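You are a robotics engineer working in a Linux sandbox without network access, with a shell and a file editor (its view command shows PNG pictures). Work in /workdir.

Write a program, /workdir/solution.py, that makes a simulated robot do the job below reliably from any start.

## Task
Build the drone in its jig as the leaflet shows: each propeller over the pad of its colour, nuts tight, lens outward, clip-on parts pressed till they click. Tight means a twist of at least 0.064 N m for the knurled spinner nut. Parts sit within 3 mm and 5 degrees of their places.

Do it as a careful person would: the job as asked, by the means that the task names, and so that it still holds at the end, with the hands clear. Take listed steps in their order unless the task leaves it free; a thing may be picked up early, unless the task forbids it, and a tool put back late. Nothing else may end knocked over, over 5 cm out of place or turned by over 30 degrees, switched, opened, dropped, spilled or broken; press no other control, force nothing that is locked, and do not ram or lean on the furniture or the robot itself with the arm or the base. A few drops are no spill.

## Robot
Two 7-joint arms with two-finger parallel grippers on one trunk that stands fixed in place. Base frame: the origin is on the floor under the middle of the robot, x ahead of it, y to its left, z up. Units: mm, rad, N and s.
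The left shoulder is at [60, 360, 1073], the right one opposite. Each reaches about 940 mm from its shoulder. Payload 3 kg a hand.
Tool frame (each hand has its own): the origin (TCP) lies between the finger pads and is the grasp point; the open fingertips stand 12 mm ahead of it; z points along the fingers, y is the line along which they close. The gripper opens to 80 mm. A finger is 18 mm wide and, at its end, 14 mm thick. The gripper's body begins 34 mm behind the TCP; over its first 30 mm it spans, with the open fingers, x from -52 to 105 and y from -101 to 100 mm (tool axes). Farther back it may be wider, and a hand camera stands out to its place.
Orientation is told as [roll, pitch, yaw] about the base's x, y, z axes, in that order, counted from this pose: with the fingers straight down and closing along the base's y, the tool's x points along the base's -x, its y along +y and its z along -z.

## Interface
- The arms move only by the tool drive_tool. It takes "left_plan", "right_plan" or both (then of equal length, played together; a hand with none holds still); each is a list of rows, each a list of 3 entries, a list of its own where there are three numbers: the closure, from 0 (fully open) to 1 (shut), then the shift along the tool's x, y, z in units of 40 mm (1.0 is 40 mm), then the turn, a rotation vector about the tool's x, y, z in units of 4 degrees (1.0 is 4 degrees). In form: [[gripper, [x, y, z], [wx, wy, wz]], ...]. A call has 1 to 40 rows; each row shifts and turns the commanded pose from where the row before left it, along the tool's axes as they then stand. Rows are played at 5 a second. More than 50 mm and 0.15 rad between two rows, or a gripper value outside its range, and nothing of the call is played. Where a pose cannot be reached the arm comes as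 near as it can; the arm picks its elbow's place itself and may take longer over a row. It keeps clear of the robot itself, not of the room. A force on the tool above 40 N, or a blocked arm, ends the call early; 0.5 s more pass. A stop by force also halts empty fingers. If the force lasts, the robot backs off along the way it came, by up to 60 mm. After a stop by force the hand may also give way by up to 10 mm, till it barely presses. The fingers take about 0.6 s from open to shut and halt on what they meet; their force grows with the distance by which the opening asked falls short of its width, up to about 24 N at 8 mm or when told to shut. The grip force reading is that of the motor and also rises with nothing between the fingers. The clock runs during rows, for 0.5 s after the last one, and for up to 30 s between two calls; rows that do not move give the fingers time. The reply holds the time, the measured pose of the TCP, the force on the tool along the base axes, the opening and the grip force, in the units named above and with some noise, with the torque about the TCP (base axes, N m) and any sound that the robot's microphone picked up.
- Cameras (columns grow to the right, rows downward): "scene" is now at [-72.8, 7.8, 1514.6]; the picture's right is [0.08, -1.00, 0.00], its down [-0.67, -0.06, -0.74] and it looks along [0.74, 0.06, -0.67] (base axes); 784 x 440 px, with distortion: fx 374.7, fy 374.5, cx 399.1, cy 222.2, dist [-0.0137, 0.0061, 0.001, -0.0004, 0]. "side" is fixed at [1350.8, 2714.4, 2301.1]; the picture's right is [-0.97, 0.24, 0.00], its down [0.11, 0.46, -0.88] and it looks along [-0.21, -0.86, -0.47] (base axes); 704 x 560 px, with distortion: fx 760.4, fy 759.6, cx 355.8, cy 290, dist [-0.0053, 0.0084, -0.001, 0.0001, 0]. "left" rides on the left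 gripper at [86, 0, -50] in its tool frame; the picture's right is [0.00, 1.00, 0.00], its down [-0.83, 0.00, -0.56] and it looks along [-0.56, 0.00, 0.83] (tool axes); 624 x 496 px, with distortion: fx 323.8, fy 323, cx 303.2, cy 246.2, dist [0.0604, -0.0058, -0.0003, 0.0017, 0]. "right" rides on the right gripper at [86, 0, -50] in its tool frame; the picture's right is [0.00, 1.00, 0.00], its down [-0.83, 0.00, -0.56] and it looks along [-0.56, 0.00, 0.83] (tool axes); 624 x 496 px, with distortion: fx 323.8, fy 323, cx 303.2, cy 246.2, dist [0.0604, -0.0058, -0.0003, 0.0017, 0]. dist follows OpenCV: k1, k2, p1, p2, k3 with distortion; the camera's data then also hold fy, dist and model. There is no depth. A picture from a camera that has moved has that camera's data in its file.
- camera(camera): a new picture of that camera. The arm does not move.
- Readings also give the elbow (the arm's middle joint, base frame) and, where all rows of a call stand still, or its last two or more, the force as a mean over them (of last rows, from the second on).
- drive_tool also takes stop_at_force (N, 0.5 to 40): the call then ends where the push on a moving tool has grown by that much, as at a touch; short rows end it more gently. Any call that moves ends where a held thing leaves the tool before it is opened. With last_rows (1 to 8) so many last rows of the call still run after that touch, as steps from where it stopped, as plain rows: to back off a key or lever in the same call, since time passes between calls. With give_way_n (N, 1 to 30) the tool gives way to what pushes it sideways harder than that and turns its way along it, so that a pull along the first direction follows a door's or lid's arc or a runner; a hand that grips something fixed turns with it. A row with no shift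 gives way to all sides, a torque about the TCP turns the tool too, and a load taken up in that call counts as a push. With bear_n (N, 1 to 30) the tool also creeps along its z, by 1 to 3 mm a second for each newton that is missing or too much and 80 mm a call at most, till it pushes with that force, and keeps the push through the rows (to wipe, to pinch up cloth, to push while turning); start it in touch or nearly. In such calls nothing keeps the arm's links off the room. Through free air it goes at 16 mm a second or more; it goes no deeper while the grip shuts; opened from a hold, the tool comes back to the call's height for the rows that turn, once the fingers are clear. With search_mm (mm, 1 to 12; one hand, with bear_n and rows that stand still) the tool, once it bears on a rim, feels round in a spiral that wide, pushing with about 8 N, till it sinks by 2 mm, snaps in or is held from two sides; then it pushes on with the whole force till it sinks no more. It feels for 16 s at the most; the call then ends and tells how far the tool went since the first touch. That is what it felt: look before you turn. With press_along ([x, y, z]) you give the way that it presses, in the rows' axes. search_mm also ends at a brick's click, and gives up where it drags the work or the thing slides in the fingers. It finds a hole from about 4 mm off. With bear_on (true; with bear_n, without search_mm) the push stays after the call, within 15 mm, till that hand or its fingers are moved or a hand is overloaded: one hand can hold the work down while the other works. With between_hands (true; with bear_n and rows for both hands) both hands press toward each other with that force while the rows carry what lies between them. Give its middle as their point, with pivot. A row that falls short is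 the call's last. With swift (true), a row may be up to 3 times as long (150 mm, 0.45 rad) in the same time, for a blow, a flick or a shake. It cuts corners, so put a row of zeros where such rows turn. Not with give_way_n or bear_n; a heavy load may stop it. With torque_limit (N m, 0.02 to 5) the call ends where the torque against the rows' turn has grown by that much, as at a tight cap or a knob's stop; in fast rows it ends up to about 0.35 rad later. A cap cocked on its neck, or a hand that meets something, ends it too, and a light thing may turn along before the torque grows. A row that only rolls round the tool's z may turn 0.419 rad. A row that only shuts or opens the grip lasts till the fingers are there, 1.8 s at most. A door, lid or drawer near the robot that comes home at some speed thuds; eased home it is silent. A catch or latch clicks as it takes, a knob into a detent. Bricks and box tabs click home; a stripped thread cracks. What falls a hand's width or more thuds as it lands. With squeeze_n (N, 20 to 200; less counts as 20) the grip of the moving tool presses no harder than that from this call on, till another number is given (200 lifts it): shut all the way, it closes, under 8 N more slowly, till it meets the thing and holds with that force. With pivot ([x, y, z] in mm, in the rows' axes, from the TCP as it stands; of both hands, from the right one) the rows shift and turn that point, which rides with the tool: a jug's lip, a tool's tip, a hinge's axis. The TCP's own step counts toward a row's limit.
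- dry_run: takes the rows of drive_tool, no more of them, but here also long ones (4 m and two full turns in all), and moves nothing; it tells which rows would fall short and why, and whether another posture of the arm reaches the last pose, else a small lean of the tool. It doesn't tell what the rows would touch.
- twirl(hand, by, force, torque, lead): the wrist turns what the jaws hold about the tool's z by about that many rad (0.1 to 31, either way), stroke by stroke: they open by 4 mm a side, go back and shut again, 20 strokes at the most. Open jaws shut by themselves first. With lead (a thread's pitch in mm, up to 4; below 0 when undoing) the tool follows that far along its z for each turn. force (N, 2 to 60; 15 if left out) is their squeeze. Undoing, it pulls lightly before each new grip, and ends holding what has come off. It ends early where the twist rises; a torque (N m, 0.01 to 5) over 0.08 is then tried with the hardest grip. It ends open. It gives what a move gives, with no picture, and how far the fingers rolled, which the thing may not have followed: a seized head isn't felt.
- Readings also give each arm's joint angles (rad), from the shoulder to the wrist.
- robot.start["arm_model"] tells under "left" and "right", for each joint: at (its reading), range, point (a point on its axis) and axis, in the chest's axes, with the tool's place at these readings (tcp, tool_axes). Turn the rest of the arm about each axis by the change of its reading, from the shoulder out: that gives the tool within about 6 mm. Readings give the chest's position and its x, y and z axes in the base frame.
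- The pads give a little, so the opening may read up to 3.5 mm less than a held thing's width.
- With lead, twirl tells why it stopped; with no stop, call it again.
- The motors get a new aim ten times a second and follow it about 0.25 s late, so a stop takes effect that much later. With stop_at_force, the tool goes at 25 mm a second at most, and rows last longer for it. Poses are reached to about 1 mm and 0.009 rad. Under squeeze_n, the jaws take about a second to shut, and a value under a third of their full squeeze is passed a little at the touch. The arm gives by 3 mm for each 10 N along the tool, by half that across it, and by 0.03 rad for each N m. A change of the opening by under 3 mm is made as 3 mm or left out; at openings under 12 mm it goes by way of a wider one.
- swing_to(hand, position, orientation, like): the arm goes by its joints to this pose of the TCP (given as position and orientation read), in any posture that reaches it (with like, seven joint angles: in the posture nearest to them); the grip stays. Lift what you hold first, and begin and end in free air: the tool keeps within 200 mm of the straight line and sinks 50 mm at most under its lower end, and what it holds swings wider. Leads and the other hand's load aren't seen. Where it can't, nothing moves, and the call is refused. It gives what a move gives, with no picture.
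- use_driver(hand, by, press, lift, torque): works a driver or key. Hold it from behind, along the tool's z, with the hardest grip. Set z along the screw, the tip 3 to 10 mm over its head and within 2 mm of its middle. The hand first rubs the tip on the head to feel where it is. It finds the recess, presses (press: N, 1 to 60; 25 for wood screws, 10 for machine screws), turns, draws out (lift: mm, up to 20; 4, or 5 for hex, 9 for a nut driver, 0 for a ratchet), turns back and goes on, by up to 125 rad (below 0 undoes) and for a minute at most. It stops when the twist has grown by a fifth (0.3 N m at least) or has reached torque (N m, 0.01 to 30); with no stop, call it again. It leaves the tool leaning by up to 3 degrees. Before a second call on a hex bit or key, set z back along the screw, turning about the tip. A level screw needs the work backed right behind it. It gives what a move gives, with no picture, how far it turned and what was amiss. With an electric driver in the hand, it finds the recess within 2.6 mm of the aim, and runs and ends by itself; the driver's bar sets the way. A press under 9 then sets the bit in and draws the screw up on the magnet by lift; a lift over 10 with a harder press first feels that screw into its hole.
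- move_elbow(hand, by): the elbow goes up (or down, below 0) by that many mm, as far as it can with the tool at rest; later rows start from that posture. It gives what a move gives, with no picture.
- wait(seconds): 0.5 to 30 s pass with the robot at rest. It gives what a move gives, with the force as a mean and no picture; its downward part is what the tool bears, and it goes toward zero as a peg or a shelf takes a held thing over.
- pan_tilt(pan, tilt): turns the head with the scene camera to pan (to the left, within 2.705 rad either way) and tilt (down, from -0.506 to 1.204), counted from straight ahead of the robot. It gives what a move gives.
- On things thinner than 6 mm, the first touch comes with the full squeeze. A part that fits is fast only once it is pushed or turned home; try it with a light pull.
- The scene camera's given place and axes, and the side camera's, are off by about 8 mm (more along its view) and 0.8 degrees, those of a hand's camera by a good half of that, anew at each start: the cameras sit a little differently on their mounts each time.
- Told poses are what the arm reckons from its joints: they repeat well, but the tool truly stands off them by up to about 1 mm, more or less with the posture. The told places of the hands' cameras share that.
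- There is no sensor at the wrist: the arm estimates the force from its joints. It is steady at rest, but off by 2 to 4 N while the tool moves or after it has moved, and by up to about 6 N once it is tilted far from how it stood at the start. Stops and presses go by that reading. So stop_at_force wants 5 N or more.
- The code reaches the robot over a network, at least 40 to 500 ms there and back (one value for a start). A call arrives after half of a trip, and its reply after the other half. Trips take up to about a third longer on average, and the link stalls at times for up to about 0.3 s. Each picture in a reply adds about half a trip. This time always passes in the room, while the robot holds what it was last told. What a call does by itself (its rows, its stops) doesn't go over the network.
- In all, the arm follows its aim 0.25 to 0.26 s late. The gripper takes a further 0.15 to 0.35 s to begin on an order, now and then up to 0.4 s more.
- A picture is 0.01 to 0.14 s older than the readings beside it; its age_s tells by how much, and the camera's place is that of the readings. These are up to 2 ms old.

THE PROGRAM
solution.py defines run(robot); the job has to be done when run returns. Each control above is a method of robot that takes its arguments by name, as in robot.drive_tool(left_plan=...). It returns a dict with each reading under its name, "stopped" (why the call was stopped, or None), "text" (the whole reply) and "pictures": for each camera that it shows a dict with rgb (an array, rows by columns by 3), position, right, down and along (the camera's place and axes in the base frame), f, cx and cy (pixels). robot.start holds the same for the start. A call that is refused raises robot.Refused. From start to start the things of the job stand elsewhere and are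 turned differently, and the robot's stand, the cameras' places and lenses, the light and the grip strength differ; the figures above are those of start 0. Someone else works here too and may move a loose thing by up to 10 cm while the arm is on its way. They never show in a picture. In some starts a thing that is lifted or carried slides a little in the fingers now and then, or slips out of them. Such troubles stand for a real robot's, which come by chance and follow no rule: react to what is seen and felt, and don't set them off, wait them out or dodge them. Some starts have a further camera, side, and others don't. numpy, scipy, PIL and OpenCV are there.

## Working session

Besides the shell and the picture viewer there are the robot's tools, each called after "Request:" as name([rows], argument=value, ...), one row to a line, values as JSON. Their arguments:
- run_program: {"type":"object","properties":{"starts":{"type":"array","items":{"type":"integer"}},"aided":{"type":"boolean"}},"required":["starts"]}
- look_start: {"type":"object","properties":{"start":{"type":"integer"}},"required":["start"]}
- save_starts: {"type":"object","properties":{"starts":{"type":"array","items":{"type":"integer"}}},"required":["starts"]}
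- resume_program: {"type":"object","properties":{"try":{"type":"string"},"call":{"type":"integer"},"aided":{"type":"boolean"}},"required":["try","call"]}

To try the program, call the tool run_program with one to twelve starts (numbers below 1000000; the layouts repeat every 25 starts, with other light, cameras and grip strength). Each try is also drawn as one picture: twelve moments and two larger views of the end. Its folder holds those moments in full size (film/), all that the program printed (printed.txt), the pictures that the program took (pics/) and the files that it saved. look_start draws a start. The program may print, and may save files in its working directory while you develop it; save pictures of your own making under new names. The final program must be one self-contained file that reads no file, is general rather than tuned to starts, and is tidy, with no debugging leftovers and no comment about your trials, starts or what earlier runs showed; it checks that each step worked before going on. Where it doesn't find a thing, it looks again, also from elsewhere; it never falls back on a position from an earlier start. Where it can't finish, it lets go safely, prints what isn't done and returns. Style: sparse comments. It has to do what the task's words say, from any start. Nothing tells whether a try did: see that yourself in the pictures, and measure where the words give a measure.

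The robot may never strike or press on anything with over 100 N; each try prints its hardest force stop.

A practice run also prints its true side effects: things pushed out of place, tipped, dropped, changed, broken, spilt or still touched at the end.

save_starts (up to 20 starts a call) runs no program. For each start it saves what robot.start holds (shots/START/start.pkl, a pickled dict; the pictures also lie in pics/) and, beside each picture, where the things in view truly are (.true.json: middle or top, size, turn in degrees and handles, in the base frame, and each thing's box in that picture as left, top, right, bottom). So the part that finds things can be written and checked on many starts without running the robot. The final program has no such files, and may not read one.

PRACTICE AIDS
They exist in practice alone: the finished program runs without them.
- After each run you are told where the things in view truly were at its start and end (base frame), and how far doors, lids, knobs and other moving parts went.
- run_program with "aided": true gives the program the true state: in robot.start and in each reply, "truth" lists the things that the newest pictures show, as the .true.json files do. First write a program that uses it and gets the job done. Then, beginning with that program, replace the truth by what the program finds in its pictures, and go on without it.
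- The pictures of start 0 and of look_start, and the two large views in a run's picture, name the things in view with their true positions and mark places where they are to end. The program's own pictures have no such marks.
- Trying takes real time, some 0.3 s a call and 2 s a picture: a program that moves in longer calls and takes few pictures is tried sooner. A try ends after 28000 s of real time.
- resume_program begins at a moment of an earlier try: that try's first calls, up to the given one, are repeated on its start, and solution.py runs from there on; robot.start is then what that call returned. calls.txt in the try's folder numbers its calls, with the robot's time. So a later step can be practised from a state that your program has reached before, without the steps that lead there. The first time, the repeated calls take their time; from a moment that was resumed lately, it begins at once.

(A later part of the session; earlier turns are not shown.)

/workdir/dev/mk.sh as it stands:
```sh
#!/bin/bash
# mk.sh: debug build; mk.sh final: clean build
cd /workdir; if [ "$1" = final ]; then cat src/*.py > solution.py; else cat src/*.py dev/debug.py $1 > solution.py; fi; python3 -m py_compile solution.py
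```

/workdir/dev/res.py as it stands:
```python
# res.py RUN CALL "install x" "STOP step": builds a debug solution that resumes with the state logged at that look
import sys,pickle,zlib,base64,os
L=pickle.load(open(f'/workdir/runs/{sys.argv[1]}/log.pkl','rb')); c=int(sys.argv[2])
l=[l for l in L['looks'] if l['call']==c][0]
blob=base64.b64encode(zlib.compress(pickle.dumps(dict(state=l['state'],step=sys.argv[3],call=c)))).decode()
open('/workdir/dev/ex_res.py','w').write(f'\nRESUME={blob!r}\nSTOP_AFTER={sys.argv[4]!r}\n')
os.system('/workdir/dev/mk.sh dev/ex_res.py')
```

```bash
cd /workdir && cat src/e_plan.py
```

```text
# ---------------------------------------------------------------- keeping clear

STRAINED = 100


def underside(x0, x1, y0, y1, z0, z1, spacing):
    """Points on those faces of a box in the tool's axes that may face down."""
    points = grid(*(np.linspace(a, b, int((b - a) / spacing) + 2) for a, b in ((x0, x1), (y0, y1), (z0, z1))))
    return points[(points[:, 0] == x0) | (points[:, 2] == z1)]


HAND = np.vstack([underside(-20, 20, -101, 101, -100, -34, 9), underside(-52, -20, -17, 17, -85, -48, 8),
                  underside(20, 106, -22, 22, -80, -34, 9)])
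HAND_CORNERS = np.array([(106, 0, -34), (-52, 0, -48), (0, 101, -34), (0, -101, -34)])
JOINT_RADIUS = 62
JOINT = JOINT_RADIUS * unit(underside(-1, 1, -1, 1, -1, 0, 0.4) * [1, 1, -1] - [0, 0, 0.4])


def finger_points(width, opening):
    """The room that the fingers take between holding this width and standing this far open."""
    inner, outer = (width / 2 + 3 if width else 0), opening / 2
    half = np.vstack([underside(-9, 9, inner, outer + 14, -5, 12, 3), underside(-9, 9, inner + 6, outer + 21, -14, -5, 4),
                      underside(-10, 10, inner + 9, outer + 28, -34, -14, 5)])
    return np.vstack([half, half * [1, -1, 1]])


def placed(poses, points):
    return points @ poses[:, :3, :3].transpose(0, 2, 1) + poses[:, None, :3, 3]


class Relief:
    """The height of everything on the bench on a 2 mm grid, grown sideways by several margins."""

    def __init__(self, frame, bodies):
        self.origin, self.table, self.grown = frame[:2, 3] - [400, 640], frame[2, 3] + TABLE, {}
        heights = np.full((400, 640), self.table, np.float32)
        for shape, pose in bodies:
            normals = shape.normals @ pose[:3, :3].T
            offsets = shape.offsets + normals @ pose[:3, 3]
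            for (faces, _, _), hull in zip(shape.solids, shape.hulls):
                corners = apply(pose, hull)
                cells = np.transpose(self.cells(corners))
                low, high = cells.min(0), cells.max(0) + 1
                mask = np.zeros(high - low, np.uint8)
                cv2.fillConvexPoly(mask, cv2.convexHull((cells - low)[:, ::-1].astype(np.int32)), 1)
                inside = np.argwhere(mask) + low
                upper = normals[faces][:, 2] > 0.2
                normal, offset = normals[faces][upper], offsets[faces][upper]
                roofs = (offset - (self.origin + 2 * inside) @ normal[:, :2].T + np.hypot(*normal[:, :2].T)) / normal[:, 2]
                np.maximum.at(heights, tuple(inside.T), roofs.min(1, initial=corners[:, 2].max()))
        self.grown[0] = heights

    def cells(self, points):
        cells = np.clip(np.rint((points[..., :2] - self.origin) / 2).astype(int), 0, [399, 639])
        return cells[..., 0], cells[..., 1]

    def height(self, cells, margin=0):
        if margin not in self.grown:
            disc = cv2.getStructuringElement(cv2.MORPH_ELLIPSE, (margin + 1, margin + 1))
            self.grown[margin] = cv2.dilate(self.grown[0], disc)
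        return self.grown[margin][cells]

    def gap(self, points, margin):
        return (points[..., 2] - self.height(self.cells(points), margin)).min(-1)

    def room(self, points, margins, gain=1):
        """About how far each set of points stays from everything; gain makes a gap in height count for more."""
        cells = self.cells(points)
        return np.max([np.minimum(m, gain * (points[..., 2] - self.height(cells, m)).min(-1)) for m in margins], axis=0)


def hand_points(poses, joints):
    return np.concatenate([placed(poses, HAND), (joints[:, :, None] + JOINT).reshape(len(poses), -1, 3)], axis=1)


def effort(arm, relief, poses, fingers):
    """A cost for each pose of the tool: over STRAINED near a limit, endless beyond it."""
    posture, cost = Posture(arm.sign, poses), np.full(len(poses), np.inf)
    near = np.flatnonzero((posture.spare > -6) & (placed(poses, HAND_CORNERS)[..., 2].min(1) > relief.table))
    if len(near):
        tips = relief.room(placed(poses[near], fingers), (2, 4, 8), 3)
        body = relief.room(hand_points(poses[near], posture.joints[near]), (6, 12, 20))
        spare, tilt = posture.spare[near], np.degrees(np.arccos(np.clip(-poses[near, 2, 2], -1, 1)))
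        own = (12 / np.maximum(tips, 1) + 36 / np.maximum(body, 1) + np.maximum(16 - spare, 0) / 6 + 0.05 * tilt
               + 0.006 * abs(posture.roll[near] + 170) + STRAINED * ((spare < 0) | (tips < 2) | (body < 4)))
        cost[near] = np.where((tips > -1) & (body > 1), own, np.inf)
    return cost


@dataclass(eq=False)
class Thing:
    part: Part
    pose: np.ndarray
    score: float = 1.0
    stray: bool = False

    @property
    def kind(self):
        return self.part.kind

    @property
    def middle(self):
        return apply(self.pose, self.part.shape.middle)

    def is_near(self, other, gap):
        return np.linalg.norm(self.middle - other.middle) < gap


def as_it_lies(thing):
    """The thing as an upright or a fallen part whose own axes stand about level."""
    upright, rest = PARTS[thing.kind], thing.part.rest
    if tilt_of(thing.pose) < 12 and not thing.part.on_edge:
        return replace(thing, pose=levelled(thing.pose) if tilt_of(thing.pose) < 3 else thing.pose)
    pose = thing.pose if rest is None else thing.pose @ rest
    if upright.bladed and pose[2, 2] < 0:
        pose = pose @ shift(z=10) @ turn(y=180)
    tip, heading = tilt_of(pose), np.degrees(np.arctan2(pose[1, 2], pose[0, 2]))
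    if tip < 12:
        return replace(thing, part=upright, pose=pose)
    part = upright.fallen(tip, yaw_of(turn(y=-tip) @ turn(z=-heading) @ pose))
    return replace(thing, part=part, pose=pose @ inv(part.rest))


@dataclass
class Carry:
    """The tool in the thing's axes: grasp as it lies, gripped once the fingers have shut, hold as last seen."""
    cost: float
    arm: Arm = None
    thing: Thing = None
    grip: Grip = None
    grasp: np.ndarray = None
    gripped: np.ndarray = None
    hold: np.ndarray = None
    target: np.ndarray = None


def with_blade_pinched(carry):
    """The carry after the blade between the pads has turned flat against them, and its propeller with it."""
    thing, points = carry.thing, carry.thing.part.shape.points
    x, _, z = points[abs(points[:, 1] - carry.grasp[1, 3]) < 6].T
    pitch = -np.degrees(np.arctan(np.polyfit(x, z, 1)[0]))
    tipped = as_it_lies(replace(thing, pose=thing.pose @ shift(z=5) @ turn(y=90 * np.sign(pitch) - pitch) @ shift(z=-5)))
    hold = inv(tipped.pose) @ thing.pose @ carry.grasp
    return replace(carry, thing=tipped, gripped=hold, hold=hold)


def plan_carry(arms, thing, grips, relief, targets, costs, spins):
    """The best way for one arm to take the thing and set it down in one of the target poses."""
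    best = Carry(np.inf)
    for grip, arm in itertools.product(grips, arms):
        fingers, sides = grip.fingers, np.array([turn(z=side) for side in grip.sides])
        for floor, back, tilt in itertools.product(grip.floors, grip.backs, STEEP_TILTS if grip.rough else TILTS):
            extra = grip.cost + 0.3 * (floor - grip.floors[0]) + 0.08 * back
            if extra > best.cost:
                continue
            grasps = sides @ pinch(floor, tilt, back)
            taking = effort(arm, relief, thing.pose @ grasps, fingers) + extra
            if taking.min() >= best.cost:
                continue
            holds = (turn(z=thing.part.grips[0].sides[0]) @ pinch(floor, tilt, back))[None] if spins else grasps
            setting = effort(arm, relief, (targets @ holds[:, None]).reshape(-1, 4, 4), fingers).reshape(len(holds), -1)
            total = taking[:, None] + setting + costs
            side, target = np.unravel_index(total.argmin(), total.shape)
            if total.min() < best.cost:
                hold = holds[0 if spins else side]
                best = Carry(total.min(), arm, thing, grip, grasps[side], hold, hold, targets[target])
    return best


def plan_strokes(arms, relief, seat, grip):
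    """The arm, tilt and falling azimuths with which a nut is screwed down soonest."""
    azimuths, plans = np.arange(360, 0, -4), []
    turns = np.array([seat @ turn(z=azimuth) for azimuth in azimuths])
    for arm, tilt in itertools.product(arms, range(0, 47, 2)):
        free = effort(arm, relief, turns @ pinch(grip.floors[0], tilt), grip.fingers) < STRAINED
        runs = [int(np.argmin(np.roll(free, -first))) for first in range(len(free))]
        first, per_row = int(np.argmax(runs)), 8.4 if tilt else 23.8
        window = min(4 * (runs[first] - 1), 12 * per_row)
        if window >= 20:
            rows, middle = int(np.ceil(window / per_row)), azimuths[first] - 2 * (runs[first] - 1)
            plans.append((window / (0.4 * rows + 2.6), arm, tilt, middle + np.linspace(window, -window, rows + 1) / 2))
    if not plans:
        raise Trouble("no room to turn the nut")
    return max(plans, key=lambda plan: plan[0])[1:]


def plan_sweep(arms, relief, propeller, angle):
    """The arm and the poses with which shut fingertips push a blade round by this angle."""
    plans = []
    bearings = np.linspace(-14 * np.sign(angle), angle, int(abs(angle) / 6) + 4)
    for arm, blade, azimuth, tilt in itertools.product(arms, (90, 270), ROUND[::3], TILTS[:7]):
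        slant, axes = np.radians(tilt), lean(azimuth, tilt)
        section = apply(turn(z=azimuth), grid([-8.65 / np.cos(slant), 8.65 / np.cos(slant)], [-14.5, 14.5], [0]))
        poses = []
        for bearing in bearings:
            blade_axes = propeller @ turn(z=blade + bearing)
            behind = -np.sign(angle) * (7.4 + (section @ blade_axes[:3, 1]).max())
            depth = (4.5 + 8.65 * np.sin(slant)) / np.cos(slant)
            poses.append(shift(*apply(blade_axes, (42, behind, 5))) @ axes @ shift(z=depth - FINGERTIP))
        plans.append((effort(arm, relief, np.array(poses[::2]), finger_points(0, 0)).max() + 0.1 * tilt, arm, poses))
    cost, arm, poses = min(plans, key=lambda plan: plan[0])
    return (arm, poses) if cost < STRAINED else (None, None)


def separation(arm, poses, other):
    """How far the hand and wrist at each pose stay from those of the other arm."""
    own = np.concatenate([placed(poses, HAND[::6]), Posture(arm.sign, poses).joints], axis=1)
    theirs = np.vstack([apply(other.aim, HAND[::6]), Posture(other.sign, other.aim[None]).joints[0]])
    radii = np.r_[np.full(len(HAND[::6]), 10), np.full(5, JOINT_RADIUS)]
    return np.array([(cdist(points, theirs) - radii - radii[:, None]).min() for points in own])
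```

```bash
cd /workdir && cat src/f_bench.py
```

```text
# ---------------------------------------------------------------- the bench

MATS = [(-90, 265), (60, 265), (-90, -265), (60, -265)]
ELSEWHERE = [(-160, 0), (-160, 170), (-160, -170), (0, 130), (0, -130), (130, 0), (-160, 350), (-160, -350),
             (0, 380), (0, -380), (170, 300), (170, -300)]
SURE, LIKELY, FAINT = 0.4, 0.27, 0.17
FLUSH = 1.7


def rests_of(part):
    """Of the turns in which a part looks the same, the one nearest to its place in the drone is taken."""
    return [turn(z=angle) for angle in span(part.period / 2, np.clip(300 / part.shape.radius, 5, 15))]


class Bench:
    """What is known to stand on the bench, and moves and looks that keep clear of it."""

    def __init__(self, robot):
        self.robot, self.arms = robot, [Arm(robot, "left"), Arm(robot, "right")]
        self.frame = self.leaflet = None
        self.loose, self.pins, self.clues, self.doubtful = [], [], [], []
        self.built, self.clicked, self.unchecked = {}, set(), set()

    def bodies(self, *without):
        """All that stands on the bench, less the given things and steps."""
        return ([(FRAME, self.frame), (JIG, self.frame), (LEAFLET, self.leaflet)] + self.pins
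                + [(PARTS[step.kind].shape, self.frame @ pose) for step, pose in self.built.items() if step not in without]
                + [(thing.part.shape, thing.pose) for thing in self.loose if thing not in without])

    def relief(self, *without):
        return Relief(self.frame, self.bodies(*without))

    def other(self, arm):
        return self.arms[self.arms[0] is arm]

    def way(self, arm, goal):
        """Up, across and down, as low as clears everything."""
        relief, points = self.relief(), finger_points(0, arm.width)
        if arm.load:
            points = np.vstack([points, apply(inv(arm.load.hold), arm.load.thing.part.shape.points[::3])])
        for height in self.frame[2, 3] + np.arange(0, 320, 12):
            poses = arm.route(*(raised(pose, max(height - pose[2, 3], 0)) for pose in (arm.aim, goal)))
            hand = hand_points(poses, Posture(arm.sign, poses).joints)
            if min(relief.gap(placed(poses, points), 12).min(), relief.gap(hand, 20).min()) > 12:
                break
        return [poses[0], *poses, *np.linspace(poses[-1], goal, int(distance(poses[-1], goal) / 20) + 2)]

    def travel(self, arm, goal):
        arm.move(*self.way(arm, goal))

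    def park(self, arm):
        home = shift(610, 510 * arm.sign, 945) @ lean(30 * arm.sign, 0)
        if distance(arm.aim, home) > 20:
            self.travel(arm, home)
            arm.raise_elbow()

    def look_at(self, arm, point, reach, azimuths=ROUND[::2]):
        """A picture with the point in its middle, this far from the camera."""
        ahead = apply(arm.mount, reach * Z)
        poses = np.array([shift(*point) @ lean(azimuth, tilt) @ shift(*-ahead) for azimuth in azimuths for tilt in TILTS[:6]])
        rolling = abs(Posture(arm.sign, poses).roll - Posture(arm.sign, arm.aim[None]).roll)
        cost = effort(arm, self.relief(), poses, finger_points(0, arm.width + 20)) + 0.02 * rolling
        if cost.min() > STRAINED:
            return None
        self.travel(arm, poses[cost.argmin()])
        return arm.look()

    def find_jig(self):
        """Finds the frame and the leaflet from high up, looking round if need be."""
        views = []
        for arm in self.arms:
            view = arm.look()
            arm.mount = fit_fingers(view)
            views.append(view.remounted(arm.mount))
        frames = [find_frame(view) for view in views]
        for (x, y, azimuth), arm in itertools.product([(560, 160, 160), (420, 200, 180), (560, 300, 215)], self.arms):
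            if any(frame is not None for frame in frames):
                break
            arm.move(*arm.route(arm.aim, shift(x, y * arm.sign, 1090) @ lean(azimuth * arm.sign, 0)))
            views.append(arm.look())
            frames.append(find_frame(views[-1]))
        self.frame = next((levelled(frame) for frame in frames if frame is not None), None)
        if self.frame is None:
            raise Trouble("the frame is nowhere to be seen")
        self.leaflet = find_leaflet(views, self.frame)
        if self.leaflet is None:
            self.leaflet = shift(z=1e4)

    def get_bearings(self):
        """Learns how each camera sits on its hand from views of the frame."""
        self.find_jig()
        for arm in reversed(self.arms):
            self.park(self.other(arm))
            views = [self.look_at(arm, self.frame[:3, 3], 230, arm.sign * (middle + span(20, 10))) for middle in (180, 115, 50, -15)]
            views = [view for view in views if view]
            self.frame, _ = locate(views[:1], FRAME, [self.frame], [], grid(span(16, 2), span(16, 2), span(16, 4)),
                                   [3, 3, 5, 0.1, 0.1, 2], 1.6)
            arm.mount, frame, share = calibrate(views, arm.mount, self.frame)
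            if share < 0.4:
                raise Trouble(f"the {arm.side} camera's views of the frame do not agree")
            self.frame = levelled(frame)

    def missing(self):
        wanted = Counter(step.kind for step in STEPS if step not in self.built)
        wanted.subtract(thing.kind for thing in self.loose + [arm.load.thing for arm in self.arms if arm.load])
        return +wanted

    def look_down(self, point, reach=240, azimuths=ROUND[::2]):
        """A picture of the point by the hand on its side."""
        arm = self.arms[int(point[1] < self.frame[1, 3])]
        self.park(self.other(arm))
        return self.look_at(arm, point, reach, azimuths)

    def candidates(self, view, parts, on_top=False):
        """Such parts as the picture may show on the table and the mats, or on top of things too; best first."""
        bodies, found = [body for body in self.bodies() if body[0] not in PINS.values()], []
        places = apply(self.frame, grid(np.arange(TABLE_FRONT + 10, 300, 2), span(TABLE_SIDE + 60, 2), [MAT]))
        if on_top:
            relief = Relief(self.frame, [body for body in self.bodies(*self.loose) if body[0] is not LEAFLET])
            tops = np.c_[places[:, :2], relief.height(relief.cells(places))]
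            places = np.vstack([places, tops[abs(tops[:, 2] - self.frame[2, 3] - 8) < 32]])
        places = places[np.linalg.norm(places - view.camera[:3, 3], axis=1) < 330]
        for part in parts:
            found += [Thing(part, pose, score) for score, pose
                      in search(view, part.shape, rests_of(part), places + (part.pin or 0) * Z, bodies) if score > FAINT]
        eye, known = view.camera[:3, 3], self.known()
        found = [thing for thing in found if not any(
            other.kind == thing.kind and np.linalg.norm(np.cross(other.middle - eye, unit(thing.middle - eye))) < 7 for other in known)]
        return sorted(found, key=lambda thing: -thing.score)

    def known(self):
        return self.loose + [Thing(PARTS[step.kind], self.frame @ pose) for step, pose in self.built.items()]

    def is_news(self, thing, *others):
        return thing.kind in self.missing() and not any(thing.is_near(other, 12) for other in [*self.known(), *others])

    def enlist(self, things, least):
        for thing in sorted(things, key=lambda thing: -thing.score):
            if thing.score > least and self.is_news(thing):
                self.loose.append(thing)

    def take_stock(self):
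        """Finds the parts that stand on the mats."""
        found = []
        for spot in MATS:
            view = self.look_down(apply(self.frame, (*spot, MAT)))
            found += self.candidates(view, [PARTS[kind] for kind in self.missing()]) if view else []
            self.enlist(found, SURE)
        self.enlist(found, LIKELY)
        self.pins = [(PINS[thing.part.pin], raised(thing.pose, -thing.part.pin)) for thing in self.loose if thing.part.pin is not None]

    def survey(self, kind):
        """Looks for the missing parts, upright or fallen, first at the clues and then all round."""
        clues, self.clues, checked, sighted = self.clues, [], [], []
        if not clues and any(thing.kind == kind for thing in self.loose):
            return
        spots = list(apply(self.frame, [(x, y, MAT) for x, y in MATS + ELSEWHERE]))
        if clues:
            spots.sort(key=lambda spot: np.linalg.norm(spot - clues[0]))
        for spot in [np.r_[clue[:2], spots[0][2]] for clue in clues] + spots:
            parts = [part for kind in self.missing() for part in [PARTS[kind], *FALLEN[kind]]]
            view = parts and self.look_down(spot)
            found = self.candidates(view, parts, True) if view else []
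            for thing in found[:4]:
                if self.is_news(thing, *[other for other in checked if other.score > 0.85 * thing.score]):
                    checked.append(thing)
                    sighted.append(self.second_look(view, [other for other in found if thing.is_near(other, 20)]))
                    self.enlist(sighted, SURE)
            self.enlist(sighted, LIKELY)
        self.enlist(sighted, FAINT)

    def second_look(self, first, rivals):
        """A picture from another side tells which of the rivals for one place is right, and just how it lies."""
        middle, back = rivals[0].middle, first.camera[:3, 3] - rivals[0].middle
        sides = sorted(ROUND[::2], key=lambda azimuth: back @ turn(z=azimuth)[:3, 0])
        second = self.look_down(middle, 170, sides[:10]) or self.look_down(middle, 170, sides[10:14]) or self.look_down(middle, 170)
        views, bodies, tries = [first, second or first], self.bodies(), []
        for slant, play, step, blur in ((0, 1.5, 0.75, 0.9), (32, 4.5, 1.5, 1.6)):
            offsets = (span(14, step)[:, None, None] * back / back[2] + grid(span(play, step), span(play, step), [0])).reshape(-1, 3)
            for thing in rivals[:3]:
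                about = shift(*thing.middle)
                poses = [about @ turn(*angles) @ inv(about) @ thing.pose for angles in grid(span(slant, 11), span(slant, 11), [0])]
                pose, score = locate(views, thing.part.shape, poses, bodies, offsets, [2, 2, 2, 6, 6, 6], blur)
                shown = np.mean([view.outline(thing.part.shape, pose, bodies)[2] for view in views])
                tries.append(Thing(thing.part, pose, score * shown ** 2 - 0.002 * slant, True))
            best = max(tries, key=lambda thing: thing.score)
            if best.score > SURE:
                break
        best = as_it_lies(best)
        if best.kind == "canopy" and best.part.rest is not None or any(best.is_near(other, 12) for other in self.doubtful):
            best.score *= 0.7
        best.pose = raised(best.pose, max(self.frame[2, 3] + TABLE - best.part.shape.lowest(best.pose), 0))
        return best

    def follow(self, view, thing):
        """Brings a loose thing's pose up to date from a close picture, if it is still there."""
        poses = [thing.pose @ turn(z=angle) for angle in (span(8, 4) if thing.part.period else [0])]
        pose, score = locate([view], thing.part.shape, poses, self.bodies(thing), grid(span(7, 0.75), span(7, 0.75), [0]),
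                             [2, 2, 0.7, 0.1, 0.1, 3])
        if score < (FAINT / 2 if thing.stray else max(FAINT, thing.score / 2)):
            self.forget(thing)
        else:
            thing.pose = pose

    def forget(self, thing):
        self.loose.remove(thing)
        self.clues.append(thing.middle)
        if thing.stray:
            self.doubtful.append(thing)

    def in_plain_sight(self, view, thing):
        return (distance(view.camera, thing.pose) < 220
                and view.outline(thing.part.shape, thing.pose, self.bodies(thing), 12)[2] > 0.85)

    def follow_frame(self, view, *held):
        """Brings the frame's pose up to date from it and its motors, and tells whether they show."""
        motors = [step for step in MOTORS if step in self.built]

        def scene(numbers):
            frame = nudge_about(self.frame, numbers)
            around = [(FRAME, frame), *held] + [(PARTS[step.kind].shape, frame @ pose) for step, pose in self.built.items()]
            return [(view, FRAME, frame, around[1:])] + [(view, PARTS["motor"].shape, frame @ step.seat, around) for step in motors]

        offsets = grid(span(6, 0.75), span(6, 0.75), [0])
        rough = offsets[sum(sweep(*sight, offsets, 2.0) for sight in scene(np.zeros(6))).argmax()]
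        fits = [refine(scene, [2, 2, 0.7, 0.05, 0.05, 0.4], (6, 4, 3, 2), start) for start in (0, [*rough, 0, 0, 0])]
        numbers, share = max(fits, key=lambda fit: fit[1])
        if share > 0.3:
            self.frame = levelled(nudge_about(self.frame, numbers))
        return share > 0.3

    def follow_load(self, view, load):
        """Fits the held part, which may have slid down or swung about the pads, and returns its pose."""
        shape, others, expected = load.thing.part.shape, self.bodies(), view.tool @ inv(load.gripped)
        pads = shift(*apply(view.tool, PAD_MIDDLE * Z)) @ turn(z=np.degrees(np.arctan2(view.tool[1, 0], view.tool[0, 0])))
        spins = load.thing.part.bladed
        spread = np.array([1.5, 0.6, 1.5, 0.5, 2, 8 if spins else 1.5])

        def moved(numbers):
            return pads @ nudge(numbers) @ inv(pads) @ expected

        offsets, guesses = grid(span(5, 1), span(1, 1), np.arange(-9, 4)), []
        for swing, spin in itertools.product(span(16, 8), span(18, 6) if spins else [0]):
            numbers = np.c_[offsets, np.tile([0, swing, spin], (len(offsets), 1))]
            scores = sweep(view, shape, moved([0, 0, 0, 0, swing, spin]), others, offsets @ pads[:3, :3].T, 2.0, 100)
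            scores *= 1 - 0.02 * np.linalg.norm(numbers / spread, axis=1)
            guesses.append((scores.max(), numbers[scores.argmax()]))
        fits = [refine(lambda numbers: [(view, shape, moved(numbers), others)], np.hypot(spread, start / 2), start=start)
                for start in (np.zeros(6), max(guesses, key=lambda pair: pair[0])[1])]
        numbers, share = max(fits, key=lambda fit: fit[1] - 0.03 * np.linalg.norm(fit[0] / spread))
        if share > 0.3:
            load.hold = inv(moved(numbers)) @ view.tool
        return view.tool @ inv(load.hold)

    def rise(self, step):
        """How far a fitted part stands over its seat."""
        return (self.built[step] - step.seat)[2, 3]

    def gauge(self, view, step):
        """Brings a fitted part's pose up to date and tells whether it shows on its seat."""
        part, least = PARTS[step.kind], FAINT if step in self.built else LIKELY
        seated = self.frame @ step.seat @ turn(z=yaw_of(self.built.get(step, step.seat)))
        poses = [seated @ turn(z=angle) for angle in (span(90, 4) if step.spins and part.period else [0])]
        for play in (0, 1) if step.kind == "nut" else (1,):
            offsets = grid(span(play, 1), span(play, 1), np.arange(-1, step.entry + 1, 0.5))
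            spread = [0.15 + 0.45 * play] * 2 + [3, 0.3, 0.3, 2]
            pose, score = locate([view], part.shape, poses, self.bodies(step), offsets, spread, 1.1)
            if score > least:
                self.built[step] = inv(self.frame) @ levelled(pose)
                return True
        return False

    def look_at_seat(self, step, side):
        return self.look_down((self.frame @ step.seat)[:3, 3], 170, span(50, 10) + side)

    def shows_seated(self, step, *views):
        """Gauges the step's part in these views, or else in new ones from one side after the other."""
        views = itertools.chain(views, (self.look_at_seat(step, side) for side in (0, 120, 240)))
        return any(self.follow_frame(view) and self.gauge(view, step) for view in views if view)

    def inspect(self, step, *views):
        """Tells whether the step's part is on its seat, and strikes it off if not."""
        if not self.shows_seated(step, *views) and step in self.built:
            self.clues.append((self.frame @ self.built.pop(step))[:3, 3])
        self.unchecked.discard(step)
        return step in self.built

    def confirm(self, arm, step):
        """Heights are hard to tell from straight above, so a part that seems high is also seen from aslant."""
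        self.unchecked.add(step)
        if not self.inspect(step, arm.look()):
            raise Trouble(f"the {step.name} is not on its seat")
        for side in (180, 120):
            if step not in NUTS and self.rise(step) > FLUSH:
                self.shows_seated(step, self.look_at_seat(step, side))
```

```bash
cd /workdir && cat src/g_job.py
```

```text
# ---------------------------------------------------------------- the job

SPARE_PLACES = [(-160, 0), (-175, -55), (-175, 55), (-200, 0), (-205, -85), (-205, 85), (-135, 0), (-205, -40), (-205, 40),
                (-170, -100), (-170, 100), (-145, -45), (-145, 45)]
ATTEMPTS, MOST_PUSH, SPARE_TURNS, MOST_TURNS = 6, 32, 2, 14
EASY, DETOUR, COST = 23, 10, attrgetter("cost")


class Job(Bench):
    def seat_targets(self, step):
        """The poses that the part may take on its seat, and a cost for each: blades are best set crosswise,
        but not where they would overhang parts that are still to be fetched."""
        angles = np.array(ROUND if step.spins else [0])
        targets, costs = np.array([self.frame @ step.seat @ turn(z=angle) for angle in angles]), np.zeros(len(angles))
        if step in PROPELLERS:
            askew, tips = abs(wrap(angles, 180)), placed(targets, np.array([(0, 60, 0), (0, -60, 0)]))
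            costs += 0.02 * askew + 2 * (askew > 0)
            for thing in self.loose:
                costs += 0.15 * np.maximum(105 - np.linalg.norm(tips[..., :2] - thing.pose[:2, 3], axis=2).min(1), 0)
        return targets, costs - costs.min()

    def spare_targets(self, thing):
        """Poses on the bare table in front of the jig, and a cost for each. A fallen part that can't be tipped
        back at once is laid down facing the way that suits the next move."""
        shape, ways = thing.part.shape, [(turn(z=angle), 0) for angle in ROUND[::2]]
        if thing.part.rest is not None:
            tippings, facing = ([], 0) if thing.part.on_edge else (thing.part.tippings(), 180)
            ways = ([(way @ tipping, cost) for tipping, cost in tippings for way, _ in ways]
                    + [(way, 60 + 0.4 * abs(wrap(yaw_of(way) - facing))) for way, _ in ways])
            ways = [(shift(*-apply(way, shape.middle)) @ way, cost) for way, cost in ways]
        relief, targets, costs = self.relief(thing), [], []
        for margin, place in itertools.product((20, 8), SPARE_PLACES):
            for way, cost in ways if len(targets) < 4 * len(ways) else []:
                pose = shift(*place, TABLE - shape.lowest(way)) @ way
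                points = apply(pose, shape.points[::4])
                if points[:, 0].min() > TABLE_FRONT + 10 and relief.gap(apply(self.frame, points), margin) > -1:
                    targets.append(self.frame @ pose)
                    costs.append(cost + 20 - margin + 0.05 * np.linalg.norm(np.subtract(place, SPARE_PLACES[0])))
        if not targets:
            raise Trouble("there is no room on the table")
        return np.array(targets), np.array(costs)

    def plan_aside(self, thing, *without):
        return plan_carry(self.arms, thing, thing.part.grips + thing.part.rough_grips(), self.relief(thing, *without),
                          *self.spare_targets(thing), not thing.part.period)

    def plan_way(self, step, things, *without):
        """The cost of getting one of the things to the step's seat, the first carry, and whether that ends there:
        where no hand suits both ends, the part goes by way of the table."""
        def to_seat(thing, *gone):
            return plan_carry(self.arms, thing, thing.part.grips, self.relief(thing, *gone), *self.seat_targets(step), step.spins)

        upright = things[0].part.rest is None
        direct = min((to_seat(thing, *without) for thing in things), key=COST) if upright else Carry(np.inf)
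        if direct.cost > EASY:
            aside = min((self.plan_aside(thing, *without) for thing in things), key=COST)
            if aside.arm:
                onward = to_seat(Thing(aside.thing.part, aside.target), aside.thing, *without) if upright else Carry(0)
                if max(aside.cost, onward.cost) + DETOUR < direct.cost:
                    return max(aside.cost, onward.cost) + DETOUR, aside, False
        return direct.cost, direct, True

    def plan_fetch(self, step, things):
        """The first carry and whether it ends on the seat; it may be that of a neighbour that is in the way."""
        cost, carry, direct = self.plan_way(step, things)
        for other in self.loose:
            if cost > EASY and other not in things and distance(other.pose, (carry.thing or things[0]).pose) < 130:
                aside = self.plan_aside(other)
                detour = max(aside.cost, self.plan_way(step, things, other)[0]) + DETOUR
                if detour < cost - 30 * things[0].stray:
                    cost, carry, direct = detour, aside, False
        return carry, direct

    def fetch(self, step):
        """Takes the step's part, a stray one first, and returns the arm that holds it."""
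        for _ in range(8):
            self.survey(step.kind)
            things = [thing for thing in self.loose if thing.kind == step.kind]
            groups = [[thing] for thing in things if thing.stray] + [[thing for thing in things if not thing.stray]]
            plans = (self.plan_fetch(step, group) for group in groups if group)
            carry, direct = next((plan for plan in plans if plan[0].arm), (None, False))
            if not carry:
                for thing in things:
                    self.forget(thing)
                break
            self.take(carry)
            if direct:
                return carry.arm
            self.set_aside(carry.arm)
        raise Trouble(f"the {step.kind} is out of reach" if things else f"no {step.kind} is to be seen")

    def take(self, carry):
        arm, thing, planned = carry.arm, carry.thing, carry.thing.pose
        clear = thing.part.shape.highest(planned) + 27 - (planned @ carry.grasp)[2, 3]
        self.park(self.other(arm))
        arm.grip(carry.grip.opening)
        self.travel(arm, raised(thing.pose @ carry.grasp, clear))
        for _ in range(3):
            view, before = arm.look(), thing.pose
            for other in list(self.loose):
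                if other is thing or self.in_plain_sight(view, other):
                    self.follow(view, other)
            if thing not in self.loose or distance(thing.pose, planned) > 12:
                raise Trouble(f"the {thing.kind} is not where it was")
            arm.move(raised(thing.pose @ carry.grasp, clear))
            if distance(thing.pose, before) < 3:
                break
        arm.push(thing.pose @ carry.grasp, 8, stop_at_force=14)
        if distance(arm.pose, thing.pose @ carry.grasp) > 6:
            self.forget(thing)
            raise Trouble(f"the fingers met something at the {thing.kind}")
        if arm.lag > 2:
            arm.relax()
        arm.grip(0)
        width = carry.grip.width
        least, most = (min(0.45 * width, 8), width + 8) if carry.grip.rough else (width - 4, width + 2.5)
        pinched = carry.grip.rough and thing.part.bladed and SHUT < arm.width < 5
        if not (pinched or least < arm.width < most):
            self.forget(thing)
            raise Trouble(f"the fingers shut to {arm.width:.0f} mm on the {thing.kind}")
        self.loose.remove(thing)
        if pinched and thing.part.rest is None:
            carry = with_blade_pinched(carry)
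        arm.load = replace(carry, grip=replace(carry.grip, width=arm.width + 1))
        arm.move(raised(arm.aim, 22), step=12)

    def lower(self, arm, goal):
        """Straight down to the goal in short steps; tells whether nothing held the tool up."""
        drop = arm.aim[2, 3] - goal[2, 3]
        for height in np.linspace(drop, 0, int(drop / 8) + 2)[1:]:
            if not arm.push(raised(goal, height), 4) or arm.lag > 3.5:
                arm.relax()
                return False
        return True

    def let_go(self, arm):
        load, arm.load = arm.load, None
        arm.grip(load.grip.opening)
        arm.move(raised(arm.aim, load.thing.part.shape.highest(arm.aim @ inv(load.hold)) + 27 - arm.aim[2, 3]), step=15)

    def set_aside(self, arm):
        load = arm.load
        targets, costs = self.spare_targets(load.thing)
        target = targets[(np.minimum(effort(arm, self.relief(), targets @ load.hold, load.grip.fingers), 1e3) + costs).argmin()]
        self.travel(arm, raised(target @ load.hold, 16))
        self.follow_load(arm.look(), load)
        arm.move(raised(target @ load.hold, 7), step=10)
        self.lower(arm, raised(target @ load.hold, -1))
        arm.relax()
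        if load.thing.part.on_edge:
            # one open finger nudges it over onto its hub
            arm.grip(load.grip.opening)
            over = raised(arm.aim, self.frame[2, 3] + TABLE + 11.5 - apply(arm.aim, load.grip.fingers)[:, 2].min())
            arm.drive(arm.rows([over, shift(*-(arm.width / 2 + 7) * target[:3, 0]) @ over], 4), stop_at_force=12)
        self.let_go(arm)
        if load.thing.part.rest is None:
            self.loose.append(Thing(load.thing.part, target, load.thing.score))
            self.follow(arm.look(), self.loose[-1])
        else:
            self.clues.append(apply(target, load.thing.part.shape.middle))

    def sight_load(self, arm):
        """Looks at the held part and the frame together and returns the part's pose in the frame's axes."""
        view = arm.look()
        if not arm.holds:
            raise Trouble(f"the {arm.load.thing.kind} has slipped out")
        pose = self.follow_load(view, arm.load)
        if not self.follow_frame(view, (arm.load.thing.part.shape, pose)):
            raise Trouble("the frame does not show where it was")
        return inv(self.frame) @ pose

    def line_up(self, arm, step):
        """Brings the held part over its seat and returns the pose that it is to take there."""
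        load = arm.load
        for _ in range(4):
            targets, costs = self.seat_targets(step)
            costs = costs + effort(arm, self.relief(), targets @ load.hold, load.grip.fingers)
            costs += 0.05 * abs(wrap([yaw_of(target) - yaw_of(load.target) for target in targets]))
            if np.isinf(costs.min()):
                raise Trouble(f"the {step.kind} sits badly in the fingers")
            load.target = targets[costs.argmin()]
            seat = inv(self.frame) @ load.target
            self.travel(arm, raised(load.target @ load.hold, step.entry + 12))
            pose = self.sight_load(arm)
            if np.linalg.norm((pose - seat)[:2, 3]) < 3 and np.linalg.norm(turn_between(pose, seat)) < 4:
                break
        return seat

    def fit(self, step):
        """Carries the part to its seat, lowers it on its guides and clicks it home if it clips on."""
        arm, part = self.fetch(step), PARTS[step.kind]
        for miss in [(0, 0), (0, 0), (1.5, 0), (-1.5, 0), (0, 1.5), (0, -1.5)]:
            seat = self.line_up(arm, step)
            goal, clicks = shift(*miss) @ self.frame @ seat @ arm.load.hold, arm.clicks
            self.unchecked.add(step)
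            arm.move(raised(goal, step.entry + 4), step=10)
            self.lower(arm, raised(goal, max(part.proud - 4, 0.3)))
            if arm.clicks > clicks or (arm.pose - goal)[2, 3] < part.proud or (self.sight_load(arm) - seat)[2, 3] < part.proud:
                break
            arm.move(raised(goal, step.entry + 12), step=12)
        else:
            raise Trouble(f"the {step.name} does not go on")
        if part.clicks:
            self.press(arm, step, clicks)
        self.built[step] = seat
        self.let_go(arm)
        self.confirm(arm, step)

    def press(self, arm, step, clicks):
        """Pushes down harder and harder till there are more clicks than this, giving way to the side."""
        helper = self.other(arm) if step.kind == "antenna" else None
        if helper:
            self.hold_down(helper)
        start, idle = arm.pose[2, 3], arm.read("ft_force")
        for _ in range(20):
            force = arm.read("ft_force") - idle
            if arm.clicks > clicks or force[2] > MOST_PUSH or start - arm.pose[2, 3] > PARTS[step.kind].proud + 2.5:
                break
            if not arm.push(shift(*0.15 * force[:2], -2) @ arm.aim):
                break
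        arm.relax()
        if arm.clicks > clicks:
            self.clicked.add(step)
        if helper:
            helper.relax()
            helper.grip(helper.width + 13)
            helper.move(raised(helper.aim, 26), step=15)
            self.park(helper)

    def hold_down(self, arm):
        """This arm grips a near nut, so that the frame can't tip under the other's push on its tail."""
        grip, ways = PARTS["nut"].grips[0], []
        for step in NUTS[2:]:
            poses = np.array([self.frame @ step.seat @ turn(z=azimuth) @ pinch(grip.floors[0] + 1, tilt)
                              for azimuth in ROUND[::2] for tilt in span(30, 10)])
            costs = effort(arm, self.relief(step), poses, grip.fingers)
            free = costs < STRAINED
            ways += zip(costs[free] - 0.3 * separation(arm, poses[free], self.other(arm)), poses[free])
        arm.grip(grip.opening)
        for _, pose in sorted(ways, key=lambda way: way[0])[:20]:
            if arm.can_follow([*self.way(arm, raised(pose, 26)), pose]):
                break
        else:
            raise Trouble("there is no room to hold the frame down")
        self.travel(arm, raised(pose, 26))
        arm.move(pose, step=10)
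        arm.grip(0)
        arm.push(raised(arm.aim, -2))

    def press_home(self, step):
        """Shut fingertips finish what the grip could not."""
        top = self.frame @ self.built[step] @ shift(z=PARTS[step.kind].shape.highest(np.eye(4)))
        poses = np.array([top @ lean(azimuth, tilt) @ shift(8 * (tilt > 0), 0, -FINGERTIP)
                          for azimuth in ROUND for tilt in TILTS])
        costs = np.array([effort(arm, self.relief(step), poses, finger_points(0, 0)) for arm in self.arms])
        side, best = np.unravel_index((costs + 0.6 * np.tile(TILTS, len(ROUND))).argmin(), costs.shape)
        if costs[side, best] > STRAINED:
            raise Trouble(f"there is no room to press on the {step.name}")
        arm = self.arms[side]
        self.park(self.other(arm))
        arm.grip(0)
        self.travel(arm, raised(poses[best], 12))
        arm.push(poses[best])
        self.press(arm, step, arm.clicks)
        arm.move(raised(arm.aim, 20), step=15)
        arm.grip(50)
        self.confirm(arm, step)

    def align(self, step):
        """Turns a propeller's blades crosswise, as the leaflet draws them."""
        for _ in range(5):
            askew = self.shows_seated(step) and wrap(yaw_of(self.built[step]), 180)
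            if abs(askew) < 3:
                return
            for angle in (-askew, 180 * np.sign(askew) - askew):
                arm, poses = plan_sweep(self.arms, self.relief(step), self.frame @ self.built[step], angle)
                if arm:
                    break
            else:
                return
            self.park(self.other(arm))
            arm.grip(0)
            self.travel(arm, raised(poses[0], 24))
            arm.move(poses[0], step=10)
            arm.drive(arm.rows(poses[1:-2], 6) + arm.rows(poses[-2:], 1.5), stop_at_force=12)
            arm.move(poses[-3], raised(poses[-3], 40), step=15)
            arm.grip(60)

    def tighten(self, step):
        """Turns the nut stroke by stroke till the pictures show that a whole further turn sinks it no more."""
        self.install(step)
        grip = PARTS["nut"].grips[0]
        arm, tilt, azimuths = plan_strokes(self.arms, self.relief(step), self.frame @ step.seat, grip)
        stroke = azimuths[0] - azimuths[-1]

        def at(azimuth, rise):
            return self.frame @ step.seat @ turn(z=azimuth) @ pinch(grip.floors[0] + max(rise, 0), tilt)

        def read_rise():
            view = arm.look()
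            if not (self.follow_frame(view) and self.gauge(view, step)):
                self.unchecked.add(step)
                raise Trouble(f"the {step.name} does not show")
            return self.rise(step)

        self.park(self.other(arm))
        arm.grip(grip.opening)
        self.travel(arm, raised(at(azimuths[0], PARTS["nut"].proud), 24))
        arm.move(at(azimuths[0], read_rise()), step=8)
        rise, turned = read_rise(), 0
        needed = 360 * (max(rise, 0) / NUT_LEAD + SPARE_TURNS)
        while True:
            before = rise
            for _ in range(int(np.ceil(400 / stroke))):
                press = 0.7 * (turned < 360 and rise > 3)
                heights = rise - press - NUT_LEAD * (azimuths[0] - azimuths) / 360
                rows = arm.rows([at(azimuths[0], rise)]) + arm.jaw_row(0)
                rows += arm.rows([*map(at, azimuths[1:], heights[1:]), at(azimuths[-1], heights[-1])])
                rise, turned = rise - NUT_LEAD * stroke / 360, turned + stroke
                rows += arm.jaw_row(grip.opening) + arm.rows([at(azimuth, rise) for azimuth in azimuths[-2::-1]])
                if not arm.drive(rows):
                    raise Trouble(f"turning the {step.name} was stopped: {arm.reply['stopped']}")
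                arm.aim = arm.pose
            rise = read_rise()
            if turned > needed and rise < 1.2 and before - rise < 0.35:
                break
            if turned > 360 * MOST_TURNS:
                raise Trouble(f"the {step.name} does not go down")
        arm.move(raised(arm.aim, 30), step=15)

    def install(self, step):
        if step in self.unchecked:
            self.inspect(step)
        if step not in self.built:
            self.fit(step)
        part = PARTS[step.kind]
        for _ in range(2):
            if part.clicks and (step not in self.clicked or self.rise(step) > FLUSH):
                self.press_home(step)
        if step not in NUTS and self.rise(step) > (1 if part.clicks and step not in self.clicked else 2.5):
            if not part.clicks:
                self.loose.append(Thing(part, self.frame @ self.built.pop(step), SURE, True))
            raise Trouble(f"the {step.name} does not go home")

    def recover(self):
        """Frees both hands; a part that is still held is set down on the table."""
        for arm in self.arms:
            arm.aim = arm.pose
            if arm.load and not arm.holds:
                self.clues += [arm.pose[:3, 3], arm.load.thing.pose[:3, 3]]
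                arm.load = None
            if not arm.load and arm.closure == 1:
                arm.grip(arm.width + 12)
            if arm.pose[2, 3] < self.frame[2, 3] + 100:
                arm.move(raised(arm.aim, 45), step=15)
        for arm in self.arms:
            if arm.load:
                self.park(self.other(arm))
                self.set_aside(arm)

    def persist(self, action, *arguments):
        for attempt in range(ATTEMPTS):
            try:
                if attempt and self.frame is not None:
                    self.recover()
                return action(*arguments)
            except Exception as trouble:
                print(f"{trouble}.")
        raise Trouble("no try helped")


def run(robot):
    job = Job(robot)
    stages = [(job.install, STEPS[:-2]), (job.align, PROPELLERS), (job.tighten, NUTS), (job.install, STEPS[-2:]),
              (job.align, PROPELLERS)]
    to_do = [(action, step) for action, steps in stages for step in steps]
    try:
        job.persist(job.get_bearings)
        job.persist(job.take_stock)
        while to_do:
            job.persist(*to_do[0])
            to_do.pop(0)
        print("The drone is built.")
    except Trouble:
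        print("Not done:", ", ".join(f"{action.__name__} {step.name}" for action, step in to_do))
    with contextlib.suppress(Trouble):
        if job.frame is not None:
            job.persist(job.recover)
            for arm in job.arms:
                job.persist(job.park, arm)
```

```bash
cd /workdir && cp -r src old/src_027 && python3 dev/res.py 026_start65 341 "install near right propeller" "install far left nut" && cat dev/debug.py | head -120
```

```text
# ================================================================ development only
import sys, pickle, time, base64, zlib, traceback, os
np.set_printoptions(precision=2, suppress=True, linewidth=200)
LOG = dict(looks=[], states=[]); COUNT = [0]; JOB = [None]; CLOCK = [0]
RESUME = None
STOP_AFTER = None
_print = print
OUT = sys.stdout if 'M0' in globals() else open('log.txt', 'w')
def say(*a): _print(f'[{COUNT[0]:4d} {CLOCK[0]:6.0f}]', *a, flush=True, file=OUT)
def print(*a):
    say('PRINT', *a)
    if OUT is not sys.stdout: _print(f'[{COUNT[0]}]', *a)
def six(a, b): return np.r_[(inv(a) @ b)[:3, 3], turn_between(a, b)]
def wsix(a, b): return np.r_[(b - a)[:3, 3], a[:3, :3] @ turn_between(a, b)]
def code(part):
    if part.rest is None: return part.kind
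    tip = tilt_of(part.rest); return (part.kind, round(float(tip)), round(float(yaw_of(turn(y=-tip) @ part.rest))))
def decode(c): return PARTS[c] if isinstance(c, str) else PARTS[c[0]].fallen(*c[1:])
def state(job):
    def carry(c): return c and dict(kind=code(c.thing.part), pose=c.thing.pose, grip=vars(c.grip), grasp=c.grasp, gripped=c.gripped, hold=c.hold, target=c.target)
    return dict(frame=job.frame, leaflet=job.leaflet, loose=[(code(t.part), t.pose, t.score, t.stray) for t in job.loose], pins=[(7.8 * (s is not PINS[0]), p) for s, p in job.pins],
                built={s.name: p for s, p in job.built.items()}, clicked=[s.name for s in job.clicked],
                arms=[dict(mount=a.mount, closure=a.closure, aim=a.aim, load=carry(a.load)) for a in job.arms])
def restore(job, s):
    named = {st.name: st for st in STEPS}
    job.frame, job.leaflet, job.pins = s['frame'], s['leaflet'], [(PINS[p[0]], p[1]) if isinstance(p, tuple) else (PINS[0], p) for p in s['pins']]
    job.loose = [Thing(decode(t[0]), *t[1:]) for t in s['loose']]; job.built = {named[k]: p for k, p in s['built'].items()}; job.clicked = {named[k] for k in s['clicked']}
    for a, d in zip(job.arms, s['arms']):
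        a.mount, a.closure, a.aim = d['mount'], d['closure'], d['aim']
        c = d['load']
        if c: t = Thing(decode(c['kind']), c['pose']); a.load = Carry(0, a, t, Grip(**c['grip']), c['grasp'], c.get('gripped', c['hold']), c['hold'], c['target'])
class Proxy:
    def __init__(s, robot): s.r = robot; s.start = robot.start; s.Refused = robot.Refused
    def __getattr__(s, name):
        def call(**k):
            COUNT[0] += 1
            r = getattr(s.r, name)(**k); CLOCK[0] = r.get('clock', CLOCK[0])
            if r.get('stopped') or r.get('heard'): say('    !', name, r.get('stopped'), r.get('heard'))
            if name == 'camera':
                p = r['pictures'][k['camera']]; LOG['last'] = {a: b for a, b in p.items() if a != 'rgb'}
            elif name != 'dry_run': LOG['call'] = COUNT[0]
            return r
        return call
def wrap_method(cls, name, after=None, before=None):
    f = getattr(cls, name)
    def g(self, *a, **k):
        pre = before(self, *a, **k) if before else None
        r = f(self, *a, **k)
        if after: after(self, pre, r, *a, **k)
        return r
    g.__name__ = name; setattr(cls, name, g)
LAST = {}
_refine, _locate = refine, locate
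def refine(*a, **k):
    r = _refine(*a, **k); LAST['refine'] = r; LAST['shares'] = LAST.get('shares', [])[-1:] + [round(r[1], 2)]; return r
def locate(*a, **k):
    r = _locate(*a, **k); LAST['locate'] = r; return r
def posture(arm, T):
    p = Posture(arm.sign, T[None]); return f"az{np.degrees(np.arctan2(T[1, 0], T[0, 0])):.0f} t{180 - tilt_of(T):.0f} W{p.stretch[0]:.0f} b{p.bend[0]:.0f} r{p.roll[0]:.0f} s{p.twist[0]:.0f}"
def on_look(arm, pre, v):
    LOG['looks'].append(dict(call=COUNT[0], joints=arm.read('joint angles'), side=arm.side, tool=v.tool, width=arm.width, pic=LOG['last'], state=state(JOB[0]), why=traceback.extract_stack()[-3].name))
wrap_method(Arm, 'look', on_look)
wrap_method(Job, 'follow', lambda j, pre, r, v, t: (distance(v.tool, pre) < 75 or t not in j.loose or distance(pre, t.pose) > 3) and say('  follow', t.kind, pre[:3, 3], wsix(pre, LAST['locate'][0]), round(LAST['locate'][1], 2), '' if t in j.loose else 'GONE'), lambda j, v, t: t.pose)
wrap_method(Job, 'follow_frame', lambda j, pre, r, *a: say('  frame', j.frame[:3, 3], round(yaw_of(j.frame), 2), LAST['shares'][-2:]))
wrap_method(Job, 'follow_load', lambda j, pre, r, *a: say('  load', wsix(a[0].tool @ inv(a[1].gripped), r), LAST['shares']))
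wrap_method(Job, 'sight_load', lambda j, pre, r, a: say('  sight', wsix(inv(j.frame) @ a.load.target, r), 'F', a.read('ft_force'), 'w', a.width))
wrap_method(Job, 'gauge', lambda j, pre, r, v, s: say('  gauge', s.name, wsix(s.seat, j.built[s]) if r else 'NOT SEEN', round(LAST['locate'][1], 2)))
wrap_method(Job, 'lower', lambda j, pre, r, a, g: say('  lower', r, 'off', (a.pose - g)[:3, 3], 'F', a.read('ft_force')))
wrap_method(Job, 'take', lambda j, pre, r, c: say('  took w', c.arm.width, 'grip', c.arm.read('grasp_force')), lambda j, c: say(' take', code(c.thing.part), c.arm.side, f'cost {c.cost:.1f} w{c.grip.width}', c.thing.pose[:3, 3], posture(c.arm, c.thing.pose @ c.grasp), '->', posture(c.arm, c.target @ c.hold)))
wrap_method(Job, 'take_stock', lambda j, pre, r: say('  stock', [(t.kind, round(float(t.score), 2)) for t in j.loose], 'missing', dict(j.missing())))
wrap_method(Job, 'candidates', lambda j, pre, r, v, parts, *a: any(p.rest is not None for p in parts) and say('  cands', [(code(t.part), round(float(t.score), 2), *t.middle[:2].round().tolist()) for t in r[:5]]))
wrap_method(Job, "second_look", lambda j, pre, r, v, rivals: say("  second", code(r.part), round(float(r.score), 2), (inv(j.frame) @ r.pose)[:3, 3], "yaw", round(yaw_of(r.pose)), "tilt", round(tilt_of(r.pose), 1)))
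wrap_method(Job, 'set_aside', lambda j, pre, r, a: say('  set aside', posture(a, a.aim)))
wrap_method(Job, 'hold_down', lambda j, pre, r, a: say('  hold_down', a.side, posture(a, a.pose), 'sep', separation(a, a.pose[None], j.other(a)), 'w', a.width, 'lag', round(a.lag, 1), a.read('ft_force')))
wrap_method(Job, 'press_home', None, lambda j, s: say(' PRESS_HOME', s.name))
_sweep = plan_sweep
def plan_sweep(arms, relief, p, angle):
    r = _sweep(arms, relief, p, angle); say('  sweep', round(angle, 1), r[0] and (r[0].side, r[1][0][:3, 3], posture(r[0], r[1][0]), r[1][-1][:3, 3])); return r
wrap_method(Job, 'recover', None, lambda j: say(' RECOVER', [(a.side, a.pose[:3, 3], a.width, a.read('joint angles')) for a in j.arms]))
wrap_method(Job, 'get_bearings', lambda j, pre, r: say(' bearings', j.frame[:3, 3], [six(TOLD_CAMERA, a.mount) for a in j.arms], j.leaflet[:3, 3]))
wrap_method(Arm, 'raise_elbow', lambda a, pre, r: abs(pre[2]) > 0.6 and say('  ELBOW', a.side, pre, a.read('joint angles')), lambda a: a.read('joint angles'))
PRESS = []
wrap_method(Arm, 'push', lambda a, pre, r, *b, **k: PRESS.append(f"{a.pose[2, 3]:.1f}/{a.read('ft_force')[2]:.0f}"))
wrap_method(Job, 'press', lambda j, pre, r, a, s, c: say('  press', s in j.clicked, ' '.join(PRESS)), lambda j, *a: PRESS.clear())
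_strokes = plan_strokes
def plan_strokes(*a):
    r = _strokes(*a); say('  strokes', r[0].side, r[1], wrap(r[2][0]), r[2][0] - r[2][-1], len(r[2]) - 1); return r
SKIP = [None]
_persist = Job.persist
def persist(j, action, *a):
    if a and isinstance(a[0], Step):
        name = f'{action.__name__} {a[0].name}'
        if SKIP[0] and name != SKIP[0]: return
        SKIP[0] = None
        if name == STOP_AFTER: raise SystemExit
        say('==', name, f'real {time.time() - LOG["t0"]:.0f} cpu {time.process_time():.0f}')
        LOG['states'].append(dict(call=LOG.get('call'), step=name, state=state(j)))
        pickle.dump(LOG, open('log.pkl', 'wb'))
    def traced(*a):
        try: return action(*a)
        except Exception as e:
            if not isinstance(e, Trouble): say('CRASH', traceback.format_exc()[-900:])
            raise
    return _persist(j, traced, *a)
Job.persist = persist
wrap_method(Job, '__init__', lambda j, *a: JOB.__setitem__(0, j))
_run = run
def run(robot):
    LOG['t0'] = time.time()
    if RESUME:
        s = pickle.loads(zlib.decompress(base64.b64decode(RESUME)))
        Job.get_bearings = lambda j: restore(j, s['state'])
        Job.take_stock = lambda j: None
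        SKIP[0] = s['step']; COUNT[0] = s['call']
    try: _run(Proxy(robot))
    except SystemExit: pass
    except Exception: print(traceback.format_exc()[-1500:])
    finally:
```

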